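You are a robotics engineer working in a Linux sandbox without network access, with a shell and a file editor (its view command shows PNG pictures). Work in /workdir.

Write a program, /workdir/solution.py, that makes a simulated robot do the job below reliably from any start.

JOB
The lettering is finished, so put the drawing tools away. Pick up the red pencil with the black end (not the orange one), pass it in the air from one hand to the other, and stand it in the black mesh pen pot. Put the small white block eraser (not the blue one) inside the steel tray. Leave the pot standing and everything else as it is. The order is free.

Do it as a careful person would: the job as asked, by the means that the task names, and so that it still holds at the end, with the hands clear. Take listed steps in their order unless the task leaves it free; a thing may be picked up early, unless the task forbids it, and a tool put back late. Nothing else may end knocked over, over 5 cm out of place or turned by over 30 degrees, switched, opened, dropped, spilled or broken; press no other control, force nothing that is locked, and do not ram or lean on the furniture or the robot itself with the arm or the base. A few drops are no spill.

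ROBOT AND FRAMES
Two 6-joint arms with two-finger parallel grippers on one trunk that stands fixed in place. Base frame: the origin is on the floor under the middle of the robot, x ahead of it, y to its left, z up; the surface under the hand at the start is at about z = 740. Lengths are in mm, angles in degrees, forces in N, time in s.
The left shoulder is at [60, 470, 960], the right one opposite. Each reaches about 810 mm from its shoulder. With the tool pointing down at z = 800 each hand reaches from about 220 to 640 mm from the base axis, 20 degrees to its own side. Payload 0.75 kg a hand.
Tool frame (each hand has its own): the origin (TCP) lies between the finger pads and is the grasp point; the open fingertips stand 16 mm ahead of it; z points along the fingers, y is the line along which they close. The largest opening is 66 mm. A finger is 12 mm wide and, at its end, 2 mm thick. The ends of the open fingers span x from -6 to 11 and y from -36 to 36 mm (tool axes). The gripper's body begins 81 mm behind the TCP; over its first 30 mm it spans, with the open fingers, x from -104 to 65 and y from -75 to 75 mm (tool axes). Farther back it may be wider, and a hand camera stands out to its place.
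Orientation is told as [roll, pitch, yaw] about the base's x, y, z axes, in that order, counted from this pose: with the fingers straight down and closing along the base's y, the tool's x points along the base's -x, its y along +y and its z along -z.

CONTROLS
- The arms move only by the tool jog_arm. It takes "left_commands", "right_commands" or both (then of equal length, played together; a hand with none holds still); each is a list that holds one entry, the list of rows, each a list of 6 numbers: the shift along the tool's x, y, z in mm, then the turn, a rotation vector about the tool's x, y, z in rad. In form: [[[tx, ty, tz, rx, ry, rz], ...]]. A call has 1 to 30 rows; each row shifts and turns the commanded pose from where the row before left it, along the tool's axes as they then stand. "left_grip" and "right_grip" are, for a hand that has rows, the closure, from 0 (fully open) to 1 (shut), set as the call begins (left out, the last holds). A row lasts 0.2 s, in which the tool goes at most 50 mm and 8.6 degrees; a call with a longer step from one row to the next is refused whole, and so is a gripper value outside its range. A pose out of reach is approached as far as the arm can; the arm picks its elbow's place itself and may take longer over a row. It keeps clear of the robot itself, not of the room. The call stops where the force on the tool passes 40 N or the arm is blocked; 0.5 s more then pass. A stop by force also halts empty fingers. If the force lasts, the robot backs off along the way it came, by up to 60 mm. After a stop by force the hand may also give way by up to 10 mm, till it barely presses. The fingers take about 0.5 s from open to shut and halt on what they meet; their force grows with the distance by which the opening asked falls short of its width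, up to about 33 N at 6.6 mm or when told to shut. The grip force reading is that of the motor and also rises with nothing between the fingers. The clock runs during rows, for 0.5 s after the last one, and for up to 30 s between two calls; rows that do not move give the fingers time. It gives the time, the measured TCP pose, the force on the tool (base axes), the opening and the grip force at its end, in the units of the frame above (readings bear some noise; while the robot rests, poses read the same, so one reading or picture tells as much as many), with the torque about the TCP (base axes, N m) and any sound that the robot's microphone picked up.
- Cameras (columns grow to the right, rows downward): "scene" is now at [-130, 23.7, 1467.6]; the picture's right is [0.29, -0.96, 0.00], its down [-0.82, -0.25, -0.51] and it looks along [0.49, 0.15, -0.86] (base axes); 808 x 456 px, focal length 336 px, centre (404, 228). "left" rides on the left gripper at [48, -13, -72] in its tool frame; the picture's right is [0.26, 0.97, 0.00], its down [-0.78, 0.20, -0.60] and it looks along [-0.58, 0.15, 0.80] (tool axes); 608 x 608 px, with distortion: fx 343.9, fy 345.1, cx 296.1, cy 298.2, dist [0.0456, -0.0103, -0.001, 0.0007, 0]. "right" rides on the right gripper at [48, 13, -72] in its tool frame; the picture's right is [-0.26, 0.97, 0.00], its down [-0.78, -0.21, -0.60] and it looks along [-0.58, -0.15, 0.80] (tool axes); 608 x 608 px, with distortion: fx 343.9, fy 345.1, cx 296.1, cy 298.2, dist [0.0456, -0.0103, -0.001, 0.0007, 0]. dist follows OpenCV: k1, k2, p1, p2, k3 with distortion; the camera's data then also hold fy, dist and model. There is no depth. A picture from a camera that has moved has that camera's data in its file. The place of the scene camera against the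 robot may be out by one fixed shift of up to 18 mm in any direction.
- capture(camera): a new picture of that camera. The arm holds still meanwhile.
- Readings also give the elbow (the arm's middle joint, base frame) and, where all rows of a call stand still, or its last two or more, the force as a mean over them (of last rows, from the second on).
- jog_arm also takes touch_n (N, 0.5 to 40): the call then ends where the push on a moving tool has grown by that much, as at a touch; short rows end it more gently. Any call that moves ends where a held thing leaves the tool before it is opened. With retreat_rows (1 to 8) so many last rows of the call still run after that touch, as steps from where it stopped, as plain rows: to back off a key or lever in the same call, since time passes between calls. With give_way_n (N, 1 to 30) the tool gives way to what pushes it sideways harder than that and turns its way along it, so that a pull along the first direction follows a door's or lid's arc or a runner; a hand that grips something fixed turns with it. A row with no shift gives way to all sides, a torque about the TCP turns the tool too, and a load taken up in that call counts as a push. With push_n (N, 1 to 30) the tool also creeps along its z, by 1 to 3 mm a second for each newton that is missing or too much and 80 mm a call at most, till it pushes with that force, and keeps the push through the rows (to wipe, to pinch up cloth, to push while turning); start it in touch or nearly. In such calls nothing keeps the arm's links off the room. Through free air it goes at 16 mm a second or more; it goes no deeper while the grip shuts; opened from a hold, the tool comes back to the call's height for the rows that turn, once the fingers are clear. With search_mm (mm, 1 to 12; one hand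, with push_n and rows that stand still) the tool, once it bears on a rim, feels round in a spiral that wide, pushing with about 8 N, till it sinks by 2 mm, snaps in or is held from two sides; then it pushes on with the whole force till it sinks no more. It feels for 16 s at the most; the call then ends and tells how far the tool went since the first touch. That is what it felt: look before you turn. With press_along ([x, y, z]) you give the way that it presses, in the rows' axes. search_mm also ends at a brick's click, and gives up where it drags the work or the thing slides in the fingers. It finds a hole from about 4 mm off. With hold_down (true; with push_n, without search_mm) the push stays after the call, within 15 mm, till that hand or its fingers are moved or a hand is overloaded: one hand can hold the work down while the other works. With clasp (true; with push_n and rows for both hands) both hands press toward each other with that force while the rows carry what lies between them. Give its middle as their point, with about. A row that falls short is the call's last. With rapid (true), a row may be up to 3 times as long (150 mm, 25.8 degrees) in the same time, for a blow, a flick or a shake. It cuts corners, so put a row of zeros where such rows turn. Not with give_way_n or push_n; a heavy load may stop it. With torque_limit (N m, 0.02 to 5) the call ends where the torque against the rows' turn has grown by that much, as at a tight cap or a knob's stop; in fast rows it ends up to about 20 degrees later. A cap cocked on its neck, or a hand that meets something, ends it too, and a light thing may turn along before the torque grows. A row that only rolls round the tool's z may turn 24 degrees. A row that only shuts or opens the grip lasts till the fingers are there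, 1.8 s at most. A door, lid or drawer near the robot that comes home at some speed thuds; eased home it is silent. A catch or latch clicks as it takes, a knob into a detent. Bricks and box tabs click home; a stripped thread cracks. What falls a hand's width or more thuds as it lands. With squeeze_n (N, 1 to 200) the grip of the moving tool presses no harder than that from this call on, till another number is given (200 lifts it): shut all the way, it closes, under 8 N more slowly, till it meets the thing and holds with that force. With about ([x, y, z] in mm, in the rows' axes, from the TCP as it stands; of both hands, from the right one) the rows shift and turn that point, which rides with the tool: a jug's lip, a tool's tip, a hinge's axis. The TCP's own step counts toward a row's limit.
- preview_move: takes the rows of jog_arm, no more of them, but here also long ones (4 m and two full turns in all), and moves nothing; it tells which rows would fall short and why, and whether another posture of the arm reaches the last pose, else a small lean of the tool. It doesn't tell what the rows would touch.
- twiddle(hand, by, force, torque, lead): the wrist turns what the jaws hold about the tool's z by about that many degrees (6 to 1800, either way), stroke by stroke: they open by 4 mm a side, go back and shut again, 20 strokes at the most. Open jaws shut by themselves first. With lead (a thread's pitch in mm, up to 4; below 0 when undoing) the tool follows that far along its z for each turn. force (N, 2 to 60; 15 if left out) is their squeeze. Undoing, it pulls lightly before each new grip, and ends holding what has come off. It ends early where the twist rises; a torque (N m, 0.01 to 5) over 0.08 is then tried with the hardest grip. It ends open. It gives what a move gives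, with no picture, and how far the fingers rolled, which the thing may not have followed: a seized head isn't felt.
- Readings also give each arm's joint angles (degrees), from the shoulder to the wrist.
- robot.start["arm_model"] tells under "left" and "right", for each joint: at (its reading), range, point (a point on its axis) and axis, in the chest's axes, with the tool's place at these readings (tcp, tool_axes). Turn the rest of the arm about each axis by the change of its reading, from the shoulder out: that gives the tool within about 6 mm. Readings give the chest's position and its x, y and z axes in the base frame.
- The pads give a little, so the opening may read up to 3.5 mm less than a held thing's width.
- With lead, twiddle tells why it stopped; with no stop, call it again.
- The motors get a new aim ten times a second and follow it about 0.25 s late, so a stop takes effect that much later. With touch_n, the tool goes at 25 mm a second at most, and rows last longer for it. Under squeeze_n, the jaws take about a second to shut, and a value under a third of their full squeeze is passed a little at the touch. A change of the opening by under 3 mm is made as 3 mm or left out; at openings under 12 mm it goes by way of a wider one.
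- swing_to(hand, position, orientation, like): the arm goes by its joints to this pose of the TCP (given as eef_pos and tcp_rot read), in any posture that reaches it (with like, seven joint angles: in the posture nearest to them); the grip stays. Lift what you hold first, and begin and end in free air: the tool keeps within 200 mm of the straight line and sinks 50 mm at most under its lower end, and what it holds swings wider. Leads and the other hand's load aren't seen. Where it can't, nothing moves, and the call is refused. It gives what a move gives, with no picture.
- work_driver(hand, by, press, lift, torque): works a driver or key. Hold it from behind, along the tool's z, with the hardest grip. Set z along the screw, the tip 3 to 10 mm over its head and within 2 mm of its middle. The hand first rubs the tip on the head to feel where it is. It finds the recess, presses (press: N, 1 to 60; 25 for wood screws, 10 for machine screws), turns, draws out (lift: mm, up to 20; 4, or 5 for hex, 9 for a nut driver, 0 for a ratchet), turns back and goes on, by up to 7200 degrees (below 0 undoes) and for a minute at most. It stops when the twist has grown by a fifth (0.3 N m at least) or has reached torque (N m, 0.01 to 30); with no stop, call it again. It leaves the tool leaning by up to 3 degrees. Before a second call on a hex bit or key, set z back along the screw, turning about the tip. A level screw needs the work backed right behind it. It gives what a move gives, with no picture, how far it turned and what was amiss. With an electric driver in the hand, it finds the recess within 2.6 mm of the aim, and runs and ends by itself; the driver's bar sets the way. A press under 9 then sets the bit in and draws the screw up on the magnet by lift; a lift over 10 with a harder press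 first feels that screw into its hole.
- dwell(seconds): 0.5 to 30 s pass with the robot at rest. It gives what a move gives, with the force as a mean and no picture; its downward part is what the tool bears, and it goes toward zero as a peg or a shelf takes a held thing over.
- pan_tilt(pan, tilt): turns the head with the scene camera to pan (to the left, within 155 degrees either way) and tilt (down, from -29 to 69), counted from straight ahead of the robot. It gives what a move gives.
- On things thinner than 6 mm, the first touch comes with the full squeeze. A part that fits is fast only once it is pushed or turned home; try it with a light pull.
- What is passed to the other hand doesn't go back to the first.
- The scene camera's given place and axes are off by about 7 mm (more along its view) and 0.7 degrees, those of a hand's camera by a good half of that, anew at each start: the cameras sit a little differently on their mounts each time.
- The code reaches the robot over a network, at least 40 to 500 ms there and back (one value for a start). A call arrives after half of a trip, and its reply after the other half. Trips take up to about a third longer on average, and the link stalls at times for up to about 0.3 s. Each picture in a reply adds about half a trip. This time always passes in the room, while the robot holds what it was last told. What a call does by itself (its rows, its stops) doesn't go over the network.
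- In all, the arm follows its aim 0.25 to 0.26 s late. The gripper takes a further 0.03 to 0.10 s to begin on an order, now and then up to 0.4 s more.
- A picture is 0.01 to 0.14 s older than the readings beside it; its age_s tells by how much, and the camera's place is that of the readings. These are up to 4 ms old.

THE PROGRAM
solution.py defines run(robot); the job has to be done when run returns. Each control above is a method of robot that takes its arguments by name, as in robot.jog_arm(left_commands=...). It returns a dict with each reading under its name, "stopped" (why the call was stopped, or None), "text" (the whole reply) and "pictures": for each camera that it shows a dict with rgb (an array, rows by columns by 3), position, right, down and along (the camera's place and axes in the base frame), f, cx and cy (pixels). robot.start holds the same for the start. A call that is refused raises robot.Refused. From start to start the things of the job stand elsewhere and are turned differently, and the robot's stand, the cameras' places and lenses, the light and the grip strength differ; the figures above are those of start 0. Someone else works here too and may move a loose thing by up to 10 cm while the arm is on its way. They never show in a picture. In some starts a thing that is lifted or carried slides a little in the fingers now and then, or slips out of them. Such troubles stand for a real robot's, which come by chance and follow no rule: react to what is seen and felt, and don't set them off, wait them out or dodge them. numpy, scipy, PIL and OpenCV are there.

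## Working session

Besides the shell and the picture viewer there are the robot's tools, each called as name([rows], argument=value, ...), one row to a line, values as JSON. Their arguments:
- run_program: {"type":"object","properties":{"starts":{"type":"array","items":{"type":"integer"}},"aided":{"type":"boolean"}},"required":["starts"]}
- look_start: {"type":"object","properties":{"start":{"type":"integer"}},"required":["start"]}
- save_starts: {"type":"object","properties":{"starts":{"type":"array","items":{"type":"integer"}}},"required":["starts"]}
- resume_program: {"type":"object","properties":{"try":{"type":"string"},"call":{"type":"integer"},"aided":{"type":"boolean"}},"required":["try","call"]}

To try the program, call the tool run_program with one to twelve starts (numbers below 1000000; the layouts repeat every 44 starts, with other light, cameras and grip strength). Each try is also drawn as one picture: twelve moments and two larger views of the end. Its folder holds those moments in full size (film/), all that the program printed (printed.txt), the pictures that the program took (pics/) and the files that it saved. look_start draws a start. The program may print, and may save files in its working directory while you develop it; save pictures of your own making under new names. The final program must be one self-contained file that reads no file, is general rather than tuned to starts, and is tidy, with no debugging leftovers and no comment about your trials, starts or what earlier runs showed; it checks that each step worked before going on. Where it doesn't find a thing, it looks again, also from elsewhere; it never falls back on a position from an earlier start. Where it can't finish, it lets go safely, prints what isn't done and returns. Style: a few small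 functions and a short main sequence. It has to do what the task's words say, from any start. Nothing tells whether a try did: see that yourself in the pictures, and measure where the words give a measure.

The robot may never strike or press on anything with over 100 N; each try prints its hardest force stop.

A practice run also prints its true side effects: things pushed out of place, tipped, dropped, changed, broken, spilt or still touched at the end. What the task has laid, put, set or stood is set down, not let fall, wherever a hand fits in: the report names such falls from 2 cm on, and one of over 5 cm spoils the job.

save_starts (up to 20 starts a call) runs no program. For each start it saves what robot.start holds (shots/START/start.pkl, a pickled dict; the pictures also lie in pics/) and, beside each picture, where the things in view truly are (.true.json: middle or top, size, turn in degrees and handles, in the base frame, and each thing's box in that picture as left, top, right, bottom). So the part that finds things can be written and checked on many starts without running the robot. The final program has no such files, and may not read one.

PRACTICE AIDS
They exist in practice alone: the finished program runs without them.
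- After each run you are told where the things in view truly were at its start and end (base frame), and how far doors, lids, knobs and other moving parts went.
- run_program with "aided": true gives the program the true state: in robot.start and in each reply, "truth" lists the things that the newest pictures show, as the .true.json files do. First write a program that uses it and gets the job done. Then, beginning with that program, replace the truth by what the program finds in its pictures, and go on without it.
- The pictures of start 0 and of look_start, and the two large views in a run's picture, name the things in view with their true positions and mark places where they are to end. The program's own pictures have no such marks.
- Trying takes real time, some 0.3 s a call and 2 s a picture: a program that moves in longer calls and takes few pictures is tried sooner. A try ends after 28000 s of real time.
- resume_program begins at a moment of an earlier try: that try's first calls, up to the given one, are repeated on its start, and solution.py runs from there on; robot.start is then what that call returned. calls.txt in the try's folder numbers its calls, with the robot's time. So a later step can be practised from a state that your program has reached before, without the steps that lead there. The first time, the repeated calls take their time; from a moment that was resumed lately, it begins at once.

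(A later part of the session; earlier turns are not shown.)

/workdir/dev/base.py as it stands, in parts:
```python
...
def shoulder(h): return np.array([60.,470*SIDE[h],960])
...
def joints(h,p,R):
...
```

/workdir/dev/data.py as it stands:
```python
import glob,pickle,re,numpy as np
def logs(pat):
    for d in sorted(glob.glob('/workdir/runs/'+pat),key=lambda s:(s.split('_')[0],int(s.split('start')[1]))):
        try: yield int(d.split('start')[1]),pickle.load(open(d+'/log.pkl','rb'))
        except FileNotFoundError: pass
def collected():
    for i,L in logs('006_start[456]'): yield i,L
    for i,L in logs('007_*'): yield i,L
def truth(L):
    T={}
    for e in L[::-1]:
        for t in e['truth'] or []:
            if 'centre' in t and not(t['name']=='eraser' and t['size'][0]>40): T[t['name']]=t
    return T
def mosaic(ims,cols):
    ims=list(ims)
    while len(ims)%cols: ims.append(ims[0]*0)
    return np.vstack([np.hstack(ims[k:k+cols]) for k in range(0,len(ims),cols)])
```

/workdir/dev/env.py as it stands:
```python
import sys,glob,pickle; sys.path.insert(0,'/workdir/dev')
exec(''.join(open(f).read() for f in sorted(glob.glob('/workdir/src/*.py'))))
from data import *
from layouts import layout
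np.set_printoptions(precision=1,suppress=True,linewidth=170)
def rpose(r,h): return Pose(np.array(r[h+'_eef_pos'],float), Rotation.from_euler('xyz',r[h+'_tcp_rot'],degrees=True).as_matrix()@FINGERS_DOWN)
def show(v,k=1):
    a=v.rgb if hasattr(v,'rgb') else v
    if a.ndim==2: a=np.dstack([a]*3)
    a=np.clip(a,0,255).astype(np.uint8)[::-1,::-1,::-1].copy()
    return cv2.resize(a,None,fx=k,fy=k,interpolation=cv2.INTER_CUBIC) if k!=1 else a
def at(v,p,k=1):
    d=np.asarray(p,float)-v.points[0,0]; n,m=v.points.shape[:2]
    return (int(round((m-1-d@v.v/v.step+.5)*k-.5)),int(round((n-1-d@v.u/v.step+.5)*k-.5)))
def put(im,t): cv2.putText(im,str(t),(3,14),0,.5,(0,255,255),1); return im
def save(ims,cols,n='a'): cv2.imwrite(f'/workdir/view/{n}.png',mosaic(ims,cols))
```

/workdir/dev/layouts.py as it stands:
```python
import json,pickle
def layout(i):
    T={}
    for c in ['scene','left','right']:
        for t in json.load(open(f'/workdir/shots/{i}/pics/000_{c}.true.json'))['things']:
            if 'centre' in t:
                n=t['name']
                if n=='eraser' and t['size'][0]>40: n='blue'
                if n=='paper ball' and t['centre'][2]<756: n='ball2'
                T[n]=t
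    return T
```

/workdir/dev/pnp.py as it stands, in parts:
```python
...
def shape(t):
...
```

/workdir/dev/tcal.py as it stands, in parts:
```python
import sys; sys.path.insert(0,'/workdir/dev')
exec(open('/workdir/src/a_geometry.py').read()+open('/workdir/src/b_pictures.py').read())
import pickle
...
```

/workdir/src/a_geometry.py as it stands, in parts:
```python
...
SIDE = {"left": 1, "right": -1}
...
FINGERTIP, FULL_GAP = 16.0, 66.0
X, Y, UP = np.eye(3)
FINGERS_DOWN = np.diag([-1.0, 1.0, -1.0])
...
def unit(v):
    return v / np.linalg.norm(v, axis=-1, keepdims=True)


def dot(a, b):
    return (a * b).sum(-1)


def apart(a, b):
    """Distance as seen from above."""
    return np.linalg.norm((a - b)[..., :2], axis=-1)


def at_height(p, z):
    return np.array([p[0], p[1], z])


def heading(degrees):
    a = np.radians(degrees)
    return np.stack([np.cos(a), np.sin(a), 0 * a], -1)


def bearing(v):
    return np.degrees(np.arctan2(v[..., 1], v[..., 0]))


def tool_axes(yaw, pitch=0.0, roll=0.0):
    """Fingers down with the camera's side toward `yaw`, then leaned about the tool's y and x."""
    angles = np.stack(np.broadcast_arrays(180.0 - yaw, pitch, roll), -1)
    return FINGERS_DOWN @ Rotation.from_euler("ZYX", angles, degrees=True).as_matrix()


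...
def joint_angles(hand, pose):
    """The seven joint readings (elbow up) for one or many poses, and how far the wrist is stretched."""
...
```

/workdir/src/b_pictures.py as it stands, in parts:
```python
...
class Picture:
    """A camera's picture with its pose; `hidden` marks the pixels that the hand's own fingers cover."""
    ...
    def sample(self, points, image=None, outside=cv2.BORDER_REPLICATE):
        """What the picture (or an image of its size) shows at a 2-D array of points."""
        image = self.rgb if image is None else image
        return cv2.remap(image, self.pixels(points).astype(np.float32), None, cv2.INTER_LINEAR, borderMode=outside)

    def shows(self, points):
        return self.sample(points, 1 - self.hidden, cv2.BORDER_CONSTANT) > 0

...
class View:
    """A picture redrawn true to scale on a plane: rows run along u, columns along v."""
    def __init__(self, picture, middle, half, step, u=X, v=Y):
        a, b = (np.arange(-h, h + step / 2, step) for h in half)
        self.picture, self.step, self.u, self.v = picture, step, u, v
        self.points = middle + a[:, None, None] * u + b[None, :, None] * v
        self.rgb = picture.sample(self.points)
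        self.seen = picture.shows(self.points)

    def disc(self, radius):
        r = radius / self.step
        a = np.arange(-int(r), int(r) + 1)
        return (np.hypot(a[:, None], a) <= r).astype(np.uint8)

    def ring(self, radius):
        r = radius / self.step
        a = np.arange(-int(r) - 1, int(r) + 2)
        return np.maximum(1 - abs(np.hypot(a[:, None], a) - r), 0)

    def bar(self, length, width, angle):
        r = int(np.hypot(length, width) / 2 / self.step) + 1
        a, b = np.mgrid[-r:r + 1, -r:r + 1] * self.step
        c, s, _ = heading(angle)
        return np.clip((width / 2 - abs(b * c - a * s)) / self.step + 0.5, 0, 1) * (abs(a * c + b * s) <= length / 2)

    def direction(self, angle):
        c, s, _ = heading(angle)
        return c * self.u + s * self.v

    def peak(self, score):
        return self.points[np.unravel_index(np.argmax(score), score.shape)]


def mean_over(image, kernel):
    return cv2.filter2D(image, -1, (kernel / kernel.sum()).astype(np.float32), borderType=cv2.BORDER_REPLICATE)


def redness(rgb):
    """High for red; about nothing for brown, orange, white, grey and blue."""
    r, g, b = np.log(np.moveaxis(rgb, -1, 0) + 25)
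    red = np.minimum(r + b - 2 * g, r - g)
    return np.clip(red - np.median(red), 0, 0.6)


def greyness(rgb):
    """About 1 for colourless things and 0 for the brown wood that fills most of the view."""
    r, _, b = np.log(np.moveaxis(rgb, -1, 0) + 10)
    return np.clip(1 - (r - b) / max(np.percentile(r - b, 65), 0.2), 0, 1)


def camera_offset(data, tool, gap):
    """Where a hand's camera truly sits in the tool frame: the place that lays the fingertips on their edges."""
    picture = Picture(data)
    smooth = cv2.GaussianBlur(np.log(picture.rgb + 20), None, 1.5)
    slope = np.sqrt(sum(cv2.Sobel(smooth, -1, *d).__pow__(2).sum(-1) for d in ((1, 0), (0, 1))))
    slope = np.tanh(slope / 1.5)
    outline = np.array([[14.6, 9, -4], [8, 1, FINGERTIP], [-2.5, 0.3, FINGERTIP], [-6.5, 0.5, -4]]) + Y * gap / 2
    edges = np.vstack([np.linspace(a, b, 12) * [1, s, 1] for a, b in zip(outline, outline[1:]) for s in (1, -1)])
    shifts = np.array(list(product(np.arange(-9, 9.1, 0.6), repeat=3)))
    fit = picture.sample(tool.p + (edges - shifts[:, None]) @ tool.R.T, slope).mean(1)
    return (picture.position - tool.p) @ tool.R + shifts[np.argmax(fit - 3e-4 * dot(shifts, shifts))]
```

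View /workdir/view/a.png

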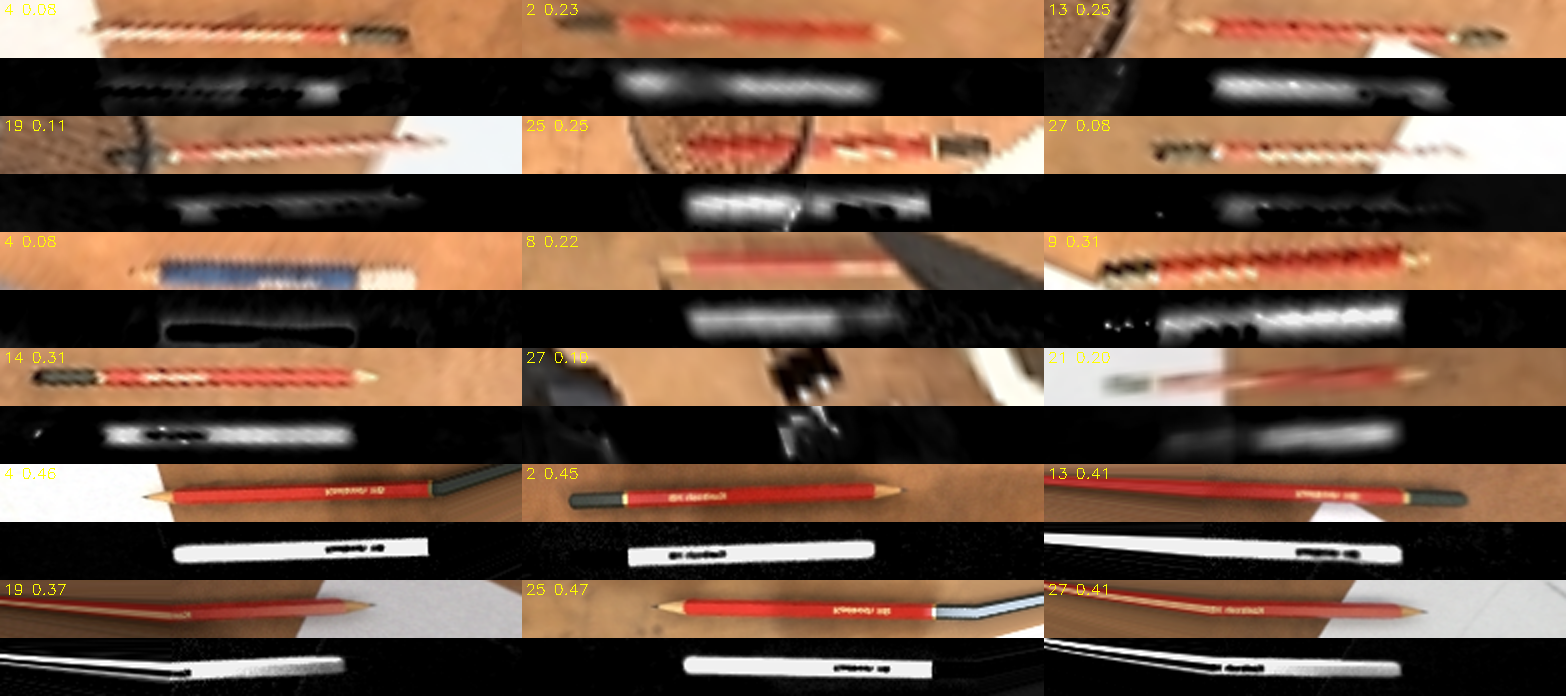

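```bash
cd /workdir && cat > /tmp/t.py <<'E'
exec(open('/workdir/dev/env.py').read())
def lin(rgb):
    r,g,b=np.moveaxis(rgb,-1,0)
    k=np.median((r-g))/np.median(g-b)
    return np.clip(np.minimum((r-g)-k*(g-b),r-g)/(np.median(r)),0,.5)
def lin2(rgb):
    r,g,b=np.moveaxis(rgb,-1,0)
    return np.clip(np.minimum((r-g)-1.25*(g-b),r-g)/(np.median(r)),0,.5)
def lin3(rgb):
    r,g,b=np.moveaxis(rgb,-1,0)
    return np.clip((r-g-1.25*abs(g-b))/(np.median(r)),0,.5)
def lin4(rgb):
    r,g,b=np.moveaxis(rgb,-1,0)
    k=np.median((r-g))/np.median(g-b)
    return np.clip((r-g-k*abs(g-b))/(np.median(r)),0,.5)
def test(i,d,T):
    v=View(Picture(d),np.array([500,-40,744.]),(300,520),2)
    near=apart(v.points,np.array(T['HB pencil']['centre']))<130
    out=[]
    for f in(redness,lin,lin2,lin3,lin4):
        red=f(v.rgb)*v.seen
        m=np.max([1.5 * (mean_over(red, v.bar(90, 8, a))- mean_over(red, v.bar(90, 24, a))) for a in range(0,180,6)],0)
        out.append('%.3f/%.3f'%(m[near].max(),m[~near].max()))
    r,g,b=np.moveaxis(v.rgb,-1,0)
    print(i,*out,'k %.2f'%(np.median((r-g))/np.median(g-b)))
for i,L in list(collected()): test(i,L[0]['pic'],truth(L))
for i in (4,8,21,27,7,10,12,20,28,29):
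    test(i,pickle.load(open(f'/workdir/shots/{i}/start.pkl','rb'))['pictures']['scene'],layout(i))
E
python3 /tmp/t.py
```

```text
4 0.084/0.069 0.082/0.041 0.078/0.049 0.078/0.058 0.082/0.050 k 1.38
5 0.229/0.057 0.199/0.043 0.204/0.038 0.204/0.046 0.199/0.050 k 1.13
6 0.194/0.053 0.193/0.028 0.202/0.022 0.202/0.022 0.193/0.031 k 1.09
1 0.270/0.071 0.274/0.047 0.284/0.048 0.284/0.050 0.274/0.049 k 1.06
2 0.232/0.053 0.258/0.032 0.261/0.033 0.261/0.039 0.258/0.039 k 1.20
3 0.157/0.060 0.158/0.027 0.159/0.028 0.159/0.028 0.158/0.027 k 1.23
9 0.278/0.074 0.209/0.020 0.209/0.021 0.209/0.021 0.209/0.021 k 1.26
13 0.249/0.063 0.253/0.035 0.251/0.036 0.251/0.040 0.253/0.039 k 1.30
16 0.234/0.070 0.208/0.038 0.223/0.032 0.223/0.032 0.208/0.038 k 0.97
18 0.212/0.057 0.200/0.055 0.200/0.055 0.200/0.069 0.200/0.069 k 1.25
19 0.109/0.072 0.118/0.055 0.119/0.055 0.119/0.052 0.118/0.052 k 1.26
25 0.252/0.056 0.187/0.031 0.186/0.031 0.186/0.035 0.187/0.034 k 1.27
27 0.082/0.074 0.082/0.028 0.070/0.029 0.070/0.032 0.082/0.034 k 1.15
30 0.154/0.080 0.162/0.057 0.162/0.058 0.162/0.059 0.162/0.058 k 1.28
31 0.251/0.085 0.214/0.035 0.219/0.035 0.219/0.035 0.214/0.035 k 1.17
4 0.080/0.080 0.079/0.062 0.077/0.065 0.077/0.067 0.079/0.063 k 1.30
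8 0.222/0.081 0.229/0.052 0.243/0.044 0.243/0.041 0.229/0.051 k 1.07
21 0.204/0.062 0.220/0.047 0.221/0.047 0.221/0.061 0.220/0.062 k 1.23
27 0.089/0.099 0.099/0.025 0.084/0.024 0.084/0.027 0.099/0.028 k 1.07
7 0.259/0.067 0.281/0.050 0.293/0.041 0.293/0.046 0.281/0.057 k 1.09
10 0.233/0.086 0.242/0.046 0.259/0.035 0.259/0.030 0.242/0.045 k 1.02
12 0.275/0.080 0.249/0.051 0.255/0.052 0.255/0.053 0.249/0.053 k 1.15
20 0.166/0.068 0.176/0.048 0.180/0.051 0.180/0.056 0.176/0.055 k 1.11
28 0.231/0.074 0.236/0.044 0.259/0.042 0.259/0.041 0.236/0.045 k 1.03
29 0.227/0.074 0.215/0.086 0.229/0.078 0.230/0.082 0.215/0.095 k 1.01
```

```bash
cd /workdir && python3 - <<'E'
s=open('src/b_pictures.py').read()
a=s.index('def redness'); b=s.index('def greyness')
s=s[:a]+'''def redness(rgb):
    """Up to 1 for red; nothing for brown, orange, white, grey and blue."""
    r, g, b = np.moveaxis(rgb, -1, 0)
    return np.clip((r - g - 1.25 * np.maximum(g - b, 0)) / 70, 0, 1)


'''+s[b:]
open('src/b_pictures.py','w').write(s)
E
cat > src/c_things.py <<'E'


# ---------------------------------------------------------------- finding things

def best_fit(view, score_at, angles):
    """The score, place and angle at which `score_at(angle)`, a map over the view, is highest."""
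    maps = ((score_at(angle) * view.wanted, angle) for angle in angles)
    return max(((m.max(), view.peak(m), angle) for m, angle in maps), key=lambda fit: fit[0])


def find_red_line(view, angles=range(0, 180, 6), length=90):
    """The ends of the red stretch of a pencil that lies in the view's plane, or None."""
    red = redness(view.rgb) * view.seen
    score, middle, angle = best_fit(view, lambda a: mean_over(red, view.bar(length, 8, a))
                                    - mean_over(red, view.bar(length, 24, a)), angles)
    if score < 0.07:
        return None
    along, normal = view.direction(angle), np.cross(view.u, view.v)
    for _ in range(2):
        strip = View(view.picture, middle, (PENCIL_RED, 9), 1, along, np.cross(normal, along))
        red = np.maximum(redness(strip.rgb) - 0.3 * score, 0) * strip.seen
        weight = red.sum(1)
        rows = np.flatnonzero(ndimage.median_filter(weight, 5) > 2 * score)
        if len(rows) < length / 3:
            return None
        window = abs(rows[:, None] + PENCIL_RED / 2 - rows) <= PENCIL_RED / 2
        rows = rows[window[window.sum(1).argmax()]]
        across = red[rows] @ np.arange(red.shape[1]) / (weight[rows] + 1e-6)
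        slope, shift = np.polyfit(rows, across, 1, w=np.sqrt(weight[rows]))
        ends = np.array([strip.points[0, 0] + k * strip.u + (shift + slope * k) * strip.v for k in rows[[0, -1]]])
        middle, along = ends.mean(0), unit(ends[1] - ends[0])
    return ends


def find_pencil(view):
    ends = find_red_line(view)
    return None if ends is None else Thing(ends.mean(0), unit(ends[1] - ends[0]))


def find_pot(view):
    """The pot is a dark grey disc on the desk with a thin dark ring straight above it."""
    rim = View(view.picture, at_height(view.middle, DESK + POT_HEIGHT - 2), view.half, view.step)
    light = np.log(rim.rgb[..., 0] + 20)
    thin = np.minimum(cv2.morphologyEx(light, cv2.MORPH_BLACKHAT, rim.disc(6)), 0.4) / 0.4
    base = greyness(view.rgb) * (view.rgb[..., 0] < 0.75 * np.median(view.rgb[..., 0]))
    score = mean_over(thin, rim.ring(POT_RADIUS - 1.5)) * mean_over(base, view.disc(POT_RADIUS - 4))
    return score.max(), at_height(view.peak(score), DESK)


def block_outline(view, angle, margin):
    """The eraser as the camera would see it at the middle of the view, grown by a margin."""
    sight = view.middle - view.picture.position
    skew = sight * ERASER_SIZE[2] / 2 / sight[2]
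    corners = [a * (ERASER_SIZE[0] / 2 + margin) * heading(angle) + b * (ERASER_SIZE[1] / 2 + margin)
               * heading(angle + 90) + c * skew for a, b, c in product((1, -1), repeat=3)]
    r = int(45 / view.step)
    outline = cv2.convexHull(np.round((np.array(corners)[:, 1::-1] / view.step + r) * 16).astype(np.int32))
    return cv2.fillConvexPoly(np.zeros((2 * r + 1, 2 * r + 1), np.uint8), outline, 255, cv2.LINE_AA, 4) / 255


def whiteness(view):
    blue = np.log(view.rgb[..., 2] + 20)
    return np.clip((blue - np.percentile(blue[view.seen], 40) - 0.15) / 0.45, 0, 1)


def find_eraser(view):
    """A white block of the eraser's size with nothing white around it."""
    white = cv2.morphologyEx(whiteness(view) * view.seen, cv2.MORPH_CLOSE, view.disc(4))

    def score_at(angle):
        inner, outer = block_outline(view, angle, -1), block_outline(view, angle, 6)
        return mean_over(white, inner) - 1.5 * mean_over(white, outer - inner)

    score, middle, angle = best_fit(view, score_at, range(0, 180, 6))
    return score, Thing(middle, heading(angle))
E
python3 - <<'E'
s=open('/workdir/src/b_pictures.py').read()
s=s.replace('''        self.picture, self.step, self.u, self.v = picture, step, u, v
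''','''        self.picture, self.middle, self.half, self.step, self.u, self.v = picture, middle, half, step, u, v
''').replace('''        self.seen = picture.shows(self.points)
''','''        self.seen = self.wanted = picture.shows(self.points)
''')
open('/workdir/src/b_pictures.py','w').write(s)
E
cat > /tmp/t.py <<'E'
exec(open('/workdir/dev/env.py').read())
import time
def pe(e,T):
    if e is None: return 'none'
    return 'len %.0f err %s ang %.0f'%(np.linalg.norm(e[1]-e[0]),(e.mean(0)-T['HB pencil']['centre'])[:2],(bearing(e[1]-e[0])-T['HB pencil']['yaw']+90)%180-90)
def ee(r,T):
    return '%.2f %s %.0f'%(r[0],(r[1].p-T['eraser']['centre'])[:2],(bearing(r[1].along)-T['eraser']['yaw']+90)%180-90)
def test(i,d,T):
    v=View(Picture(d),np.array([500,-40,744.]),(300,520),2)
    r=find_eraser(v); s,p=find_pot(v); v.wanted=v.seen&(apart(v.points,np.array(T['eraser']['centre']))>60); r2=find_eraser(v)
    v.wanted=v.seen&(apart(v.points,np.array(T['eraser']['centre']))<60); r3=find_eraser(v)
    v.wanted=v.seen
    print(i,pe(find_red_line(v),T),'| E',ee(r3,T),'false %.2f'%r2[0],r2[1].p[:2],end=' ')
for i,L in list(collected()):
    T=truth(L); test(i,L[0]['pic'],T)
    for e in L[1:3]: print('|',ee(find_eraser(View(Picture(e['pic']),np.array(T['eraser']['centre'])+[10,10,.5],(70,70),1)),T),end=' ')
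    print()
E
python3 /tmp/t.py
```

```text
4 len 130 err [-139.   -38.5] ang 6 | E 0.77 [-9. 11.] 1 false 0.50 [ 288. -506.] | 0.90 [1. 4.] -5 | 0.90 [1. 3.] -5 
5 len 122 err [18.3  6.5] ang 2 | E 0.72 [23. 13.] -3 false 0.47 [504. 214.] | 0.91 [-1. -6.] 3 | 0.92 [-1. -2.] 3 
6 len 121 err [-16.2 -15.4] ang -2 | E 0.79 [ -7. -22.] -2 false 0.53 [ 226. -116.] | 0.89 [2. 5.] -2 | 0.86 [0. 0.] -2 
1 len 124 err [7.1 5.6] ang -0 | E 0.62 [16.  4.] 2 false 0.43 [534. 168.] | 0.92 [0. 5.] -4 | 0.91 [ 4. -3.] -4 
2 len 130 err [16.5 -1.9] ang 0 | E 0.54 [14.  5.] -5 false 0.48 [528. 172.] | 0.91 [4. 1.] -5 | 0.87 [3. 0.] -5 
3 len 122 err [-0.  10.4] ang -1 | E 0.60 [4. 5.] 6 false 0.51 [488. 204.] | 0.90 [ 2. -3.] -6 | 0.88 [2. 0.] -6 
9 len 121 err [-15.1  17.4] ang 1 | E 0.76 [-11.  22.] 6 false 0.61 [ 282. -508.] | 0.50 [ 10. -16.] -6 | 0.87 [ 5. -5.] 0 
13 len 118 err [-16.2   2.2] ang -0 | E 0.67 [-9. -3.] 5 false 0.69 [ 288. -456.] | 0.85 [2. 6.] -1 | 0.81 [1. 3.] -1 
16 len 120 err [17.7  3.1] ang 0 | E 0.68 [18. -2.] -6 false 0.46 [574. 200.] | 0.53 [ 2. -8.] 60 | 0.88 [ 1. -7.] 0 
18 len 126 err [ 3.1 -0. ] ang -1 | E 0.63 [ 6. -8.] -9 false 0.47 [524. 150.] | 0.87 [-4. 11.] 3 | 0.85 [1. 8.] -3 
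19 len 127 err [12.2  3.6] ang 1 | E 0.71 [14.  9.] 0 false 0.43 [532. 250.] | 0.79 [ -3. -11.] 6 | 0.84 [-4. -6.] 6 
25 len 125 err [ -4.9 -13.5] ang -1 | E 0.79 [ -2. -22.] 4 false 0.45 [480. 178.] | 0.91 [-7. -4.] -2 | 0.84 [-2. -7.] -2 
27 len 124 err [-25.4  37.2] ang -2 | E 0.62 [-3. 28.] -5 false 0.54 [ 290. -488.] | 0.86 [-5. -6.] -5 | 0.81 [ 0. -9.] 1 
30 len 121 err [-5.2 -4.5] ang -0 | E 0.81 [-6.  0.] 2 false 0.66 [ 278. -464.] | 0.86 [2. 6.] -4 | 0.83 [7. 1.] -4 
31 len 126 err [-12.7   7.5] ang 1 | E 0.77 [-6. 15.] -1 false 0.57 [ 278. -514.] | 0.31 [-2.  9.] 11 | 0.69 [-6. 11.] 5 
```

```bash
cd /workdir && cat > /tmp/t.py <<'E'
exec(open('/workdir/dev/env.py').read())
ims=[]
for i,L in list(collected()):
    if i not in (4,27,2): continue
    v=View(Picture(L[0]['pic']),np.array([500,-40,744.]),(300,520),2)
    ims+= [put(show(v),i),show(redness(v.rgb)*500),show(whiteness(v)*255)]
save(ims,3)
E
python3 /tmp/t.py
```

```text
(no output)
```

View /workdir/view/a.png

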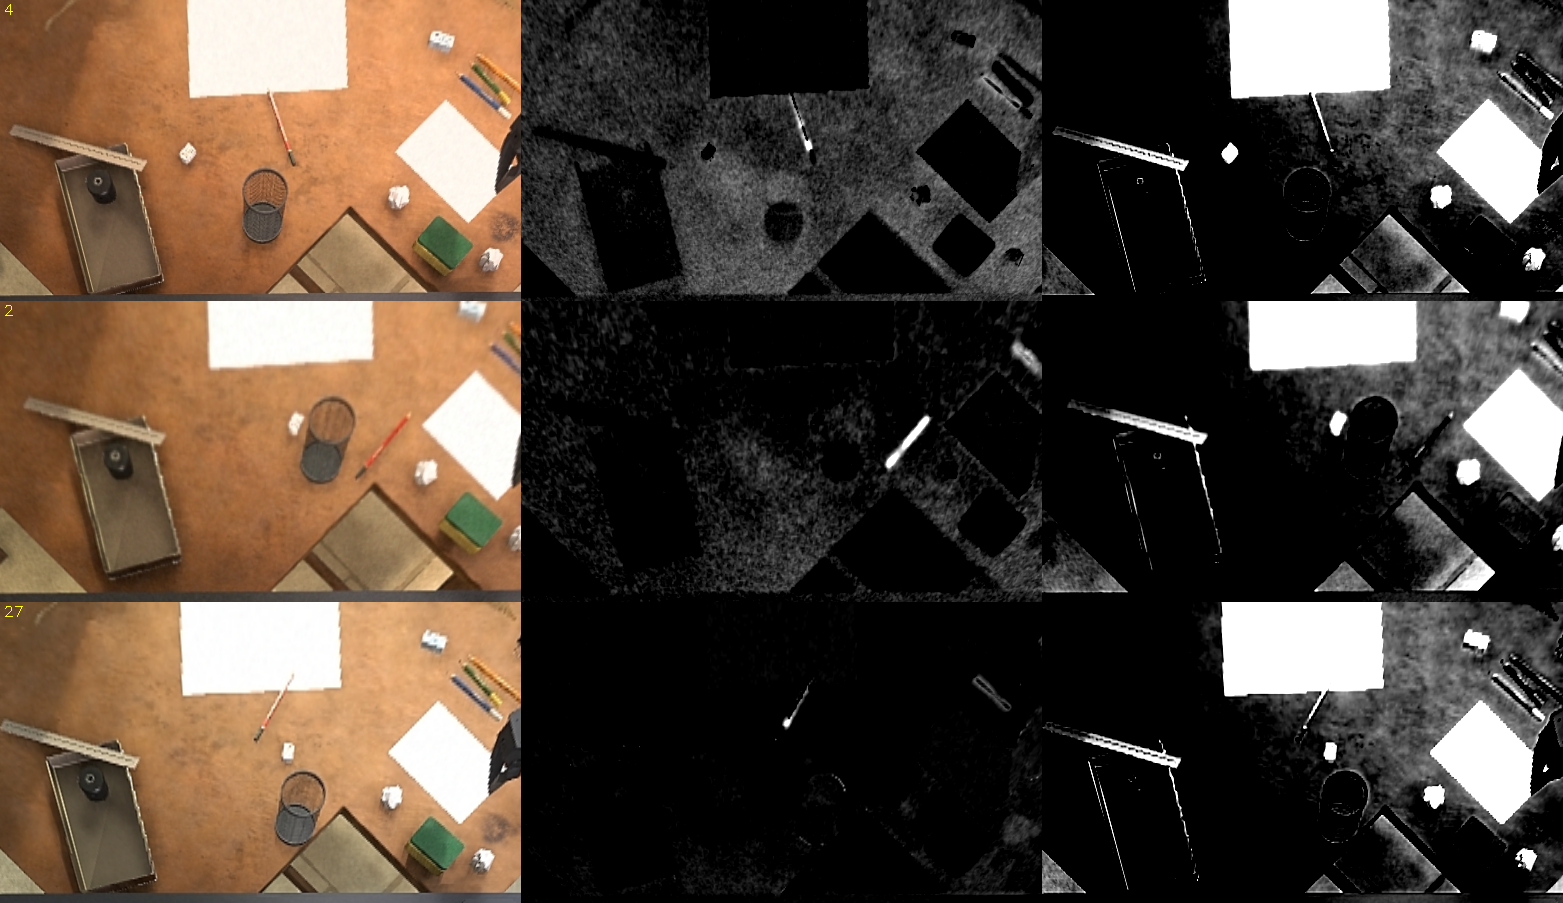

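```bash
cd /workdir && python3 - <<'E'
s=open('src/b_pictures.py').read()
a=s.index('def redness'); b=s.index('def camera_offset')
s=s[:a]+'''def redness(view):
    """Up to 1 for red; nothing for the desk's brown, for orange, white, grey and blue."""
    r, g, b = view.picture.rgb[::4, ::4].reshape(-1, 3).T
    brown = (r - g > 25) & (g - b > 15)
    hue = np.median((r - g)[brown] / (g - b)[brown]) if brown.sum() > 200 else 1.2
    r, g, b = np.moveaxis(view.rgb, -1, 0)
    return np.clip((r - g - max(hue, 1) * abs(g - b)) / 70, 0, 1) * view.seen


def greyness(view):
    """About 1 for colourless things and 0 for the brown wood of the desk."""
    r, _, b = np.log(np.moveaxis(view.rgb, -1, 0) + 10)
    return np.clip(1 - (r - b) / max(np.percentile(r - b, 70), 0.45), 0, 1) * view.seen


def whiteness(view):
    """About 1 for white things and 0 for wood and all that is darker."""
    blue = view.rgb[..., 2] * view.seen
    wood, white = np.percentile(blue[view.seen], [40, 99]) if view.seen.any() else (0, 255)
    return np.clip(3 * (blue - wood) / max(white - wood, 70) - 0.7, 0, 1)


'''+s[b:]
open('src/b_pictures.py','w').write(s)
s=open('src/c_things.py').read()
s=s.replace("red = redness(view.rgb) * view.seen","red = redness(view)").replace("np.maximum(redness(strip.rgb) - 0.3 * score, 0) * strip.seen","np.maximum(redness(strip) - 0.4 * score, 0)").replace("greyness(view.rgb)","greyness(view)")
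a=s.index('def whiteness'); b=s.index('def find_eraser')
s=s[:a]+s[b:]
s=s.replace("whiteness(view) * view.seen","whiteness(view)")
open('src/c_things.py','w').write(s)
E
cat > /tmp/t.py <<'E'
exec(open('/workdir/dev/env.py').read())
import time
def pe(e,T):
    if e is None: return 'none'
    return 'len %.0f err %s ang %.0f'%(np.linalg.norm(e[1]-e[0]),(e.mean(0)-T['HB pencil']['centre'])[:2],(bearing(e[1]-e[0])-T['HB pencil']['yaw']+90)%180-90)
def ee(r,T):
    return '%.2f %s %.0f'%(r[0],(r[1].p-T['eraser']['centre'])[:2],(bearing(r[1].along)-T['eraser']['yaw']+90)%180-90)
def test(i,d,T):
    v=View(Picture(d),np.array([500,-40,744.]),(300,520),2)
    v.wanted=v.seen&(apart(v.points,np.array(T['eraser']['centre']))>60); r2=find_eraser(v)
    v.wanted=v.seen&(apart(v.points,np.array(T['eraser']['centre']))<60); r3=find_eraser(v)
    v.wanted=v.seen
    print(i,pe(find_red_line(v),T),'| E',ee(r3,T),'false %.2f'%r2[0],r2[1].p[:2],end=' ')
for i,L in list(collected()):
    T=truth(L); test(i,L[0]['pic'],T)
    for e in L[2:3]: print('|',ee(find_eraser(View(Picture(e['pic']),np.array(T['eraser']['centre'])+[10,10,.5],(70,70),1)),T),end=' ')
    for e in L[1:5]:
        for t in e['truth']:
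            if t['name']=='paper ball':
                v=View(Picture(e['pic']),at_height(t['centre'],745.5),(70,70),1)
                if v.seen[50:90,50:90].all(): print('ball %.2f'%find_eraser(v)[0],end=' ')
    print()
E
python3 /tmp/t.py
```

```text
4 len 130 err [-139.2  -38.1] ang 6 | E 0.77 [-7.  9.] 1 false 0.68 [ 288. -506.] | 0.89 [1. 3.] -5 
5 len 123 err [18.   6.5] ang 2 | E 0.77 [23. 13.] 3 false 0.68 [ 310. -512.] | 0.92 [-1. -2.] 3 ball 0.38 
6 len 122 err [-16.2 -15.4] ang -2 | E 0.76 [ -7. -22.] -2 false 0.56 [ 278. -540.] | 0.85 [0. 0.] -2 
1 len 125 err [7.1 5.5] ang -0 | E 0.83 [16.  4.] 2 false 0.38 [ 454. -366.] | 0.86 [ 5. -3.] -4 
2 len 130 err [21.2 -5.7] ang -0 | E 0.80 [12.  5.] 1 false 0.38 [ 462. -382.] | 0.88 [3. 0.] -5 ball 0.44 ball 0.42 
3 len 130 err [-21.1 -13. ] ang -2 | E 0.74 [4. 3.] 6 false 0.70 [ 286. -518.] | 0.86 [2. 0.] -6 
9 len 122 err [-15.1  17.4] ang 1 | E 0.84 [-11.  22.] 6 false 0.68 [ 282. -508.] | 0.87 [ 7. -6.] 0 
13 len 118 err [-16.2   2.2] ang -0 | E 0.69 [-5. -3.] 5 false 0.68 [ 290. -456.] | 0.76 [1. 3.] -1 
16 len 122 err [18.1  3.4] ang 0 | E 0.61 [18. -2.] 0 false 0.51 [ 370. -530.] | 0.86 [ 1. -7.] 0 
18 len 126 err [ 3.1 -0. ] ang -1 | E 0.68 [ 6. -8.] -3 false 0.47 [ 766. -472.] | 0.85 [1. 8.] -3 
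19 len 127 err [11.7  3.8] ang 1 | E 0.78 [14.  9.] 0 false 0.54 [ 322. -482.] | 0.78 [-4. -6.] 6 
25 len 130 err [-24.6 -72.8] ang -8 | E 0.77 [ -2. -22.] -2 false 0.46 [480. 178.] | 0.86 [-2. -7.] -2 
27 len 97 err [-13.9  29.6] ang -2 | E 0.71 [-1. 28.] -5 false 0.71 [ 290. -488.] | 0.82 [ 0. -9.] 1 
30 len 121 err [-5.2 -4.5] ang -0 | E 0.83 [-6.  0.] 2 false 0.60 [ 280. -464.] | 0.89 [7. 1.] -4 
31 len 126 err [-12.6   7.5] ang 1 | E 0.73 [-6. 15.] -1 false 0.69 [ 278. -514.] | 0.63 [-6. 11.] 5 ball 0.49 ball 0.46 ball 0.38 
```

```bash
cd /workdir && python3 - <<'E'
s=open('src/b_pictures.py').read()
a=s.index('def redness'); b=s.index('def greyness')
s=s[:a]+'''def redness(view):
    """Up to 1 for red; nothing for the desk's brown, for orange, white, grey and blue."""
    r, g, b = np.moveaxis(view.rgb, -1, 0)
    brown = (r - g > 25) & (g - b > 0.5 * (r - g))
    hue = np.percentile((r - g)[brown] / (g - b)[brown], 60) if brown.mean() > 0.1 else 1.2
    return np.clip((r - g - max(hue, 1) * abs(g - b)) / 70, 0, 1) * view.seen


'''+s[b:]
open('src/b_pictures.py','w').write(s)
E
sed -i 's/(PENCIL_RED, 9), 1/(PENCIL_RED, 10), 1/' src/c_things.py
cat > /tmp/t.py <<'E'
exec(open('/workdir/dev/env.py').read())
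def pe(e,T):
    if e is None: return 'none'
    return 'len %.0f err %s ang %.0f'%(np.linalg.norm(e[1]-e[0]),(e.mean(0)-T['HB pencil']['centre'])[:2],(bearing(e[1]-e[0])-T['HB pencil']['yaw']+90)%180-90)
def test(i,d,T):
    v=View(Picture(d),np.array([500,-40,744.]),(300,520),2)
    red=redness(v); near=apart(v.points,np.array(T['HB pencil']['centre']))<90
    m=np.max([(mean_over(red, v.bar(90, 8, a))- mean_over(red, v.bar(90, 24, a))) for a in range(0,180,6)],0)
    print(i,'%.2f/%.2f'%(m[near].max(),m[~near].max()),pe(find_red_line(v),T),end=' ')
for i,L in list(collected()):
    T=truth(L); test(i,L[0]['pic'],T)
    for e in L[3:5]: print('|',pe(find_red_line(View(Picture(e['pic']),np.array(T['HB pencil']['centre'])+[10,10,.5],(110,110),1.5)),T),end=' ')
    print()
for i in (4,8,21,27,7,10,12,20,28,29):
    test(i,pickle.load(open(f'/workdir/shots/{i}/start.pkl','rb'))['pictures']['scene'],layout(i));print()
E
python3 /tmp/t.py
```

```text
4 0.14/0.08 len 117 err [-7.7 18.9] ang 3 | len 126 err [10.2  1.9] ang -2 | len 130 err [10.4  3.3] ang -2 
5 0.30/0.09 len 122 err [18.2  7. ] ang 2 | len 88 err [-8.   1.5] ang 2 | len 107 err [-7.  -4.5] ang 2 
6 0.32/0.10 len 123 err [-16.2 -15.4] ang -2 | len 126 err [-6.3 15.7] ang 1 | len 128 err [-4.1 13.9] ang -0 
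1 0.39/0.09 len 124 err [7.1 5.6] ang -0 | len 98 err [-2.6  4.9] ang -1 | len 116 err [-10.2   4.3] ang -2 
2 0.38/0.15 len 130 err [15.7 -1.3] ang 0 | len 123 err [ 6.  -7.5] ang -4 | len 123 err [ 5.3 -6.6] ang -4 
3 0.30/0.07 len 120 err [ 0.  10.4] ang -1 | len 122 err [ 9.6 -0.3] ang -3 | len 120 err [8.1 4.7] ang -3 
9 0.30/0.08 len 121 err [-15.   17.4] ang 1 | len 121 err [-0.9 -1.2] ang 0 | len 124 err [-0.3 -3.2] ang -0 
13 0.37/0.14 len 117 err [-15.8   2. ] ang -0 | len 100 err [25.4  1.6] ang 6 | len 130 err [11.1  9.5] ang 7 
16 0.32/0.07 len 120 err [17.7  3.1] ang 0 | len 128 err [10.9 -3.6] ang 2 | len 123 err [9.8 8.4] ang 3 
18 0.29/0.10 len 124 err [ 2.8 -0.4] ang -1 | len 124 err [-7.8 10.9] ang 1 | len 119 err [0.1 8.4] ang -0 
19 0.18/0.08 len 122 err [12.6  3.3] ang 0 | len 86 err [31.  -7.1] ang 1 | len 121 err [18.7 -2.8] ang 1 
25 0.31/0.13 len 123 err [ -4.7 -13.6] ang -1 | len 124 err [-2.6 10.1] ang -5 | len 122 err [1.6 4.3] ang -6 
27 0.14/0.07 len 96 err [-13.4  29.5] ang -2 | len 94 err [  8. -22.] ang -5 | len 113 err [  3.1 -18.7] ang -5 
30 0.26/0.10 len 118 err [-5.2 -4.6] ang -1 | len 61 err [ 14.3 -19.2] ang -3 | len 96 err [  0. -10.] ang -4 
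31 0.27/0.06 len 126 err [-12.6   7.5] ang 1 | len 122 err [ -2.3 -22.9] ang 4 | len 123 err [ -5.4 -13.9] ang 4 
4 0.13/0.09 len 116 err [-9.5 22.1] ang 3 
8 0.33/0.07 len 104 err [-6.8  8.5] ang 2 
21 0.30/0.14 len 117 err [-19.   -8.6] ang -0 
27 0.15/0.07 len 91 err [-17.5  31.3] ang -2 
7 0.40/0.22 len 126 err [27.8 -3. ] ang 0 
10 0.34/0.14 len 128 err [ 5.4 24.7] ang -0 
12 0.38/0.12 len 120 err [-12.6   6.4] ang -0 
20 0.28/0.09 len 122 err [-5.5 23. ] ang 0 
28 0.31/0.09 len 122 err [-2.  21.7] ang 1 
29 0.27/0.10 len 119 err [-36.2  -6.1] ang 0 
```

```bash
cd /workdir && cat > /tmp/t.py <<'E'
exec(open('/workdir/dev/env.py').read())
out=[]
for i in range(32):
    T=layout(i); c=np.array(T['pen pot']['centre']); e=np.array(T['eraser']['centre']); p=np.array(T['HB pencil']['centre'])
    out.append((apart(c,shoulder('left')),i,c[:2],e[:2],apart(e,shoulder('left')),apart(e,shoulder('right')),apart(e,c),apart(p,shoulder('right')),apart(p,c)))
for o in sorted(out,key=lambda o:-o[0]): print('%.0f #%d pot%s er%s L%.0f R%.0f d%.0f | pen R%.0f d%.0f'%o)
R=tool_axes(90,65,0); print(R.round(2).tolist()); print(tool_axes(np.array([180.,0]),0,0).round(1).tolist())
print(joint_angles('left',Pose(np.array([400,0,1000.]),R)))
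import base; print(base.joints('left',np.array([400,0,1000.]),R))
E
python3 /tmp/t.py
```

```text
757 #2 pot[ 470. -166.] er[ 544. -115.] L759 R600 d90 | pen R478 d129
749 #25 pot[ 413. -191.] er[390. -76.] L638 R514 d117 | pen R475 d111
735 #1 pot[ 460. -147.] er[604. -64.] L762 R679 d166 | pen R591 d205
713 #9 pot[ 430. -140.] er[545. -12.] L684 R667 d172 | pen R595 d179
694 #17 pot[ 449. -105.] er[542.  86.] L616 R736 d212 | pen R595 d194
675 #27 pot[ 355. -137.] er[ 503. -124.] L741 R562 d149 | pen R656 d250
668 #22 pot[ 386. -113.] er[473.   8.] L620 R632 d149 | pen R577 d207
665 #19 pot[447. -71.] er[610.  85.] L671 R781 d226 | pen R660 d184
652 #18 pot[431. -66.] er[ 498. -124.] L738 R558 d89 | pen R528 d203
647 #16 pot[383. -91.] er[ 468. -130.] L726 R531 d94 | pen R562 d227
647 #26 pot[397. -82.] er[494. -23.] L657 R623 d114 | pen R586 d146
646 #3 pot[398. -80.] er[ 460. -157.] L744 R508 d99 | pen R482 d204
643 #13 pot[404. -73.] er[537.  -5.] L673 R666 d149 | pen R643 d226
640 #14 pot[376. -86.] er[473.  12.] L617 R635 d138 | pen R565 d226
620 #6 pot[409. -43.] er[495. -10.] L648 R633 d92 | pen R600 d210
614 #20 pot[364. -63.] er[456.  60.] L570 R662 d154 | pen R513 d214
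607 #4 pot[361. -57.] er[503.  95.] L580 R718 d208 | pen R625 d204
606 #8 pot[345. -65.] er[565.  98.] L627 R760 d274 | pen R595 d277
605 #15 pot[334. -69.] er[514. -70.] L705 R605 d180 | pen R499 d266
597 #29 pot[298. -78.] er[461. -23.] L635 R601 d172 | pen R623 d343
596 #31 pot[366. -41.] er[566.  51.] L657 R726 d220 | pen R561 d269
593 #10 pot[322. -62.] er[536. -44.] L701 R639 d215 | pen R596 d343
585 #24 pot[352. -37.] er[539.  79.] L618 R729 d220 | pen R456 d213
578 #11 pot[277. -66.] er[497. -74.] L698 R590 d220 | pen R548 d299
576 #5 pot[305. -51.] er[493. -53.] L679 R601 d188 | pen R620 d369
572 #0 pot[410.  17.] er[453. -64.] L663 R565 d92 | pen R610 d191
569 #21 pot[364. -11.] er[585.  72.] L659 R755 d236 | pen R657 d264
555 #12 pot[302. -29.] er[561. -73.] L739 R639 d263 | pen R565 d317
548 #23 pot[305. -20.] er[392.  13.] L565 R586 d93 | pen R528 d292
544 #7 pot[325.  -5.] er[601.  96.] L658 R783 d294 | pen R537 d298
542 #28 pot[286. -23.] er[497. -74.] L698 R590 d217 | pen R550 d288
535 #30 pot[429.  83.] er[462.   8.] L612 R625 d82 | pen R651 d197
[[-0.0, 1.0, -0.0], [0.42, 0.0, 0.91], [0.91, 0.0, -0.42]]
[[[-1.0, 0.0, 0.0], [0.0, 1.0, 0.0], [0.0, 0.0, -1.0]], [[1.0, 0.0, 0.0], [0.0, -1.0, 0.0], [0.0, 0.0, -1.0]]]
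(array([ 62.4,  69.1,  -0. ,  11.3, -56. , 149.6, -64.5]), np.float64(744.8906795742012))
(None, np.float64(744.8906795742012))
```

```bash
cd /workdir && python3 - <<'E'
s=open('src/a_geometry.py').read()
s=s.replace('''"""Fingers down with the camera's side toward `yaw`, then leaned about the tool's y and x."""
    angles = np.stack(np.broadcast_arrays(180.0 - yaw, pitch, roll), -1)''','''"""Fingers down with the camera's side toward `yaw`; then pitched, camera side down, and rolled."""
    angles = np.stack(np.broadcast_arrays(180.0 - yaw, -pitch, roll), -1)''')
open('src/a_geometry.py','w').write(s)
s=open('src/b_pictures.py').read()
a=s.index('def camera_offset')
s=s[:a]+'''def camera_offset(data, tool, gap):
    """Where a hand's camera truly sits in the tool frame: the place that lays the fingertips on their edges."""
    picture = Picture(data)
    smooth = cv2.GaussianBlur(np.log(picture.rgb + 20), None, 1.5)
    slopes = np.dstack([cv2.Sobel(smooth, -1, 1, 0), cv2.Sobel(smooth, -1, 0, 1)])
    sharpness = np.tanh(np.linalg.norm(slopes, axis=-1) / 1.5)
    outline = FINGERTIP_OUTLINE + Y * gap / 2
    edges = np.vstack([np.linspace(a, b, 12) * [1, s, 1] for a, b in zip(outline, outline[1:]) for s in (1, -1)])
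    shifts = np.array(list(product(np.arange(-9, 9.1, 0.6), repeat=3)))
    fit = picture.sample(tool.p + (edges - shifts[:, None]) @ tool.R.T, sharpness).mean(1)
    return (picture.position - tool.p) @ tool.R + shifts[np.argmax(fit - 3e-4 * dot(shifts, shifts))]
'''
open('src/b_pictures.py','w').write(s)
s=open('src/a_geometry.py').read()
s=s.replace("X, Y, UP = np.eye(3)","FINGERTIP_OUTLINE = np.array([[14.6, 9, -4], [8, 1, 16], [-2.5, 0.3, 16], [-6.5, 0.5, -4]])\nX, Y, UP = np.eye(3)")
open('src/a_geometry.py','w').write(s)
E
cat > /tmp/t.py <<'E'
exec(open('/workdir/dev/env.py').read())
from scipy.optimize import minimize
D=[]
for i,L in collected():
    for e in L[1:5]:
        h=e['cam']; t=rpose(e['r'],h); d=e['pic']; gap=e['r'][h+'_finger_gap']
        o=camera_offset(d,t,gap); pic=Picture(d,t.p+t.R@o)
        sm=cv2.GaussianBlur(np.log(pic.rgb+20),None,1.5); sh=np.tanh(np.linalg.norm(np.dstack([cv2.Sobel(sm,-1,1,0),cv2.Sobel(sm,-1,0,1)]),axis=-1)/1.5)
        D.append((h,t,pic,sh,gap))
# mean edge image on the planes of the fingers
ims=[]
for s in(1,-1):
    acc=0
    for h,t,pic,sh,gap in D:
        sg=s*SIDE[h]
        a,b=np.mgrid[-25:35:.2,-25:35:.2]
        P=np.stack([a,sg*(gap/2+b),0*a+16],-1)
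        acc=acc+pic.sample(t.p+P@t.R.T,sh)
    im=cv2.cvtColor((acc/len(D)*255).astype(np.uint8),cv2.COLOR_GRAY2BGR); im=cv2.resize(im,None,fx=2,fy=2)
    c=np.array([48,-13*s,-72.]); O=FINGERTIP_OUTLINE+Y*33; Q=c+(O-c)*88/(O[:,2:]+72)
    cv2.polylines(im,[np.c_[(Q[:,1]-33+25)*10,(Q[:,0]+25)*10].round().astype(np.int32)],False,(0,0,255),1)
    ims.append(im)
save(ims,2)
E
python3 /tmp/t.py
```

```text
(no output)
```

View /workdir/view/a.png

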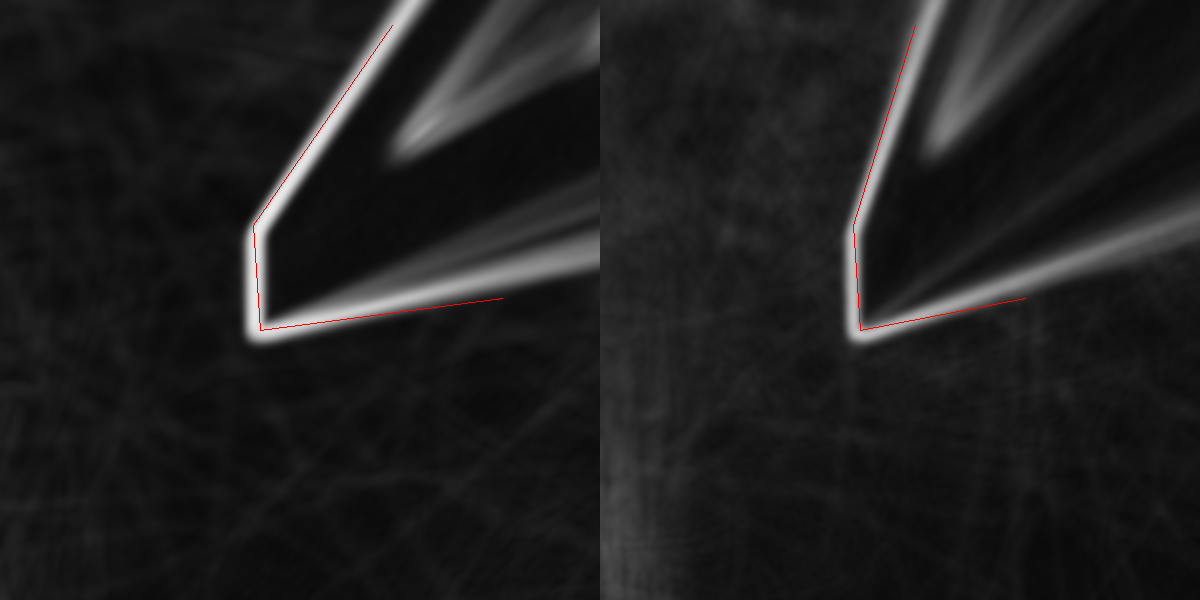

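```bash
cd /workdir && cat > /tmp/t.py <<'E'
exec(open('/workdir/dev/env.py').read())
from scipy.optimize import minimize
E=[(i,e['cam'],e['pic'],e['r']) for i,L in collected() for e in L[1:5]]
for i,L in collected():
    s=pickle.load(open(f'/workdir/shots/{i}/start.pkl','rb'))
    E+=[(i,h,s['pictures'][h],s) for h in SIDE]
FINGERTIP_OUTLINE=np.array([[13.3, 9, -4], [8.6, .7, 16], [-2.2, 0.4, 16], [-6.5, 1.1, -4]])
for it in range(3):
    D=[];O={}
    for i,h,d,r in E:
        t=rpose(r,h); gap=r[h+'_finger_gap']
        o=camera_offset(d,t,gap); pic=Picture(d,t.p+t.R@o); O.setdefault((i,h),[]).append(o)
        sm=cv2.GaussianBlur(np.log(pic.rgb+20),None,1.5); sh=np.tanh(np.linalg.norm(np.dstack([cv2.Sobel(sm,-1,1,0),cv2.Sobel(sm,-1,0,1)]),axis=-1)/3)
        D.append((h,t,pic,sh,gap))
    dev=np.vstack([np.array(v)-np.median(v,0) for v in O.values() if len(v)>2]); print(FINGERTIP_OUTLINE.tolist(),'dev',np.abs(dev).max(0),dev.std(0),'mean',np.mean([v[0]*[1,SIDE[k[1]],1] for k,v in O.items()],0))
    def f(x):
        ol=np.c_[x.reshape(4,2),[-4,16,16,-4]]+Y*33
        ed=np.vstack([np.linspace(a, b, 12) * [1, s, 1] for a, b in zip(ol, ol[1:]) for s in (1, -1)])[None]
        return -np.mean([pic.sample(t.p+ed@t.R.T,sh).mean() for h,t,pic,sh,gap in D])+1e-4*((x-x0)**2).sum()
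    x0=FINGERTIP_OUTLINE[:,:2].ravel()
    r=minimize(f,x0,method='Powell',options=dict(xtol=.05,maxiter=3)); print(r.fun)
    FINGERTIP_OUTLINE=np.c_[r.x.reshape(4,2).round(1),[-4,16,16,-4]]
print(FINGERTIP_OUTLINE.tolist())
for k,v in O.items():
    if np.ptp(v,axis=0).max()>1.9: print(k,*v)
E
python3 /tmp/t.py
```

```text
[[13.3, 9.0, -4.0], [8.6, 0.7, 16.0], [-2.2, 0.4, 16.0], [-6.5, 1.1, -4.0]] dev [1.7 2.3 3.4] [0.3 0.3 0.5] mean [ 49.2 -12.9 -73.3]
-0.5691878877409251
[[13.0, 9.3, -4.0], [8.7, 0.5, 16.0], [-1.4, 0.3, 16.0], [-6.6, 1.2, -4.0]] dev [1.7 1.7 2.8] [0.3 0.3 0.5] mean [ 49.1 -12.9 -73.1]
-0.5707018243245366
[[12.7, 10.3, -4.0], [8.7, 0.5, 16.0], [-1.2, 0.3, 16.0], [-7.2, 1.4, -4.0]] dev [1.7 2.3 3.4] [0.3 0.3 0.5] mean [ 49.2 -12.9 -73.2]
-0.5736833563542931
[[12.5, 11.0, -4.0], [8.7, 0.5, 16.0], [-1.5, 0.3, 16.0], [-7.4, 1.6, -4.0]]
(30, 'right') [ 47.2  14.7 -77.3] [ 48.8  17.  -80.4] [ 46.9  14.4 -76.4] [ 47.   14.6 -76. ] [ 46.9  14.5 -76.9]
```

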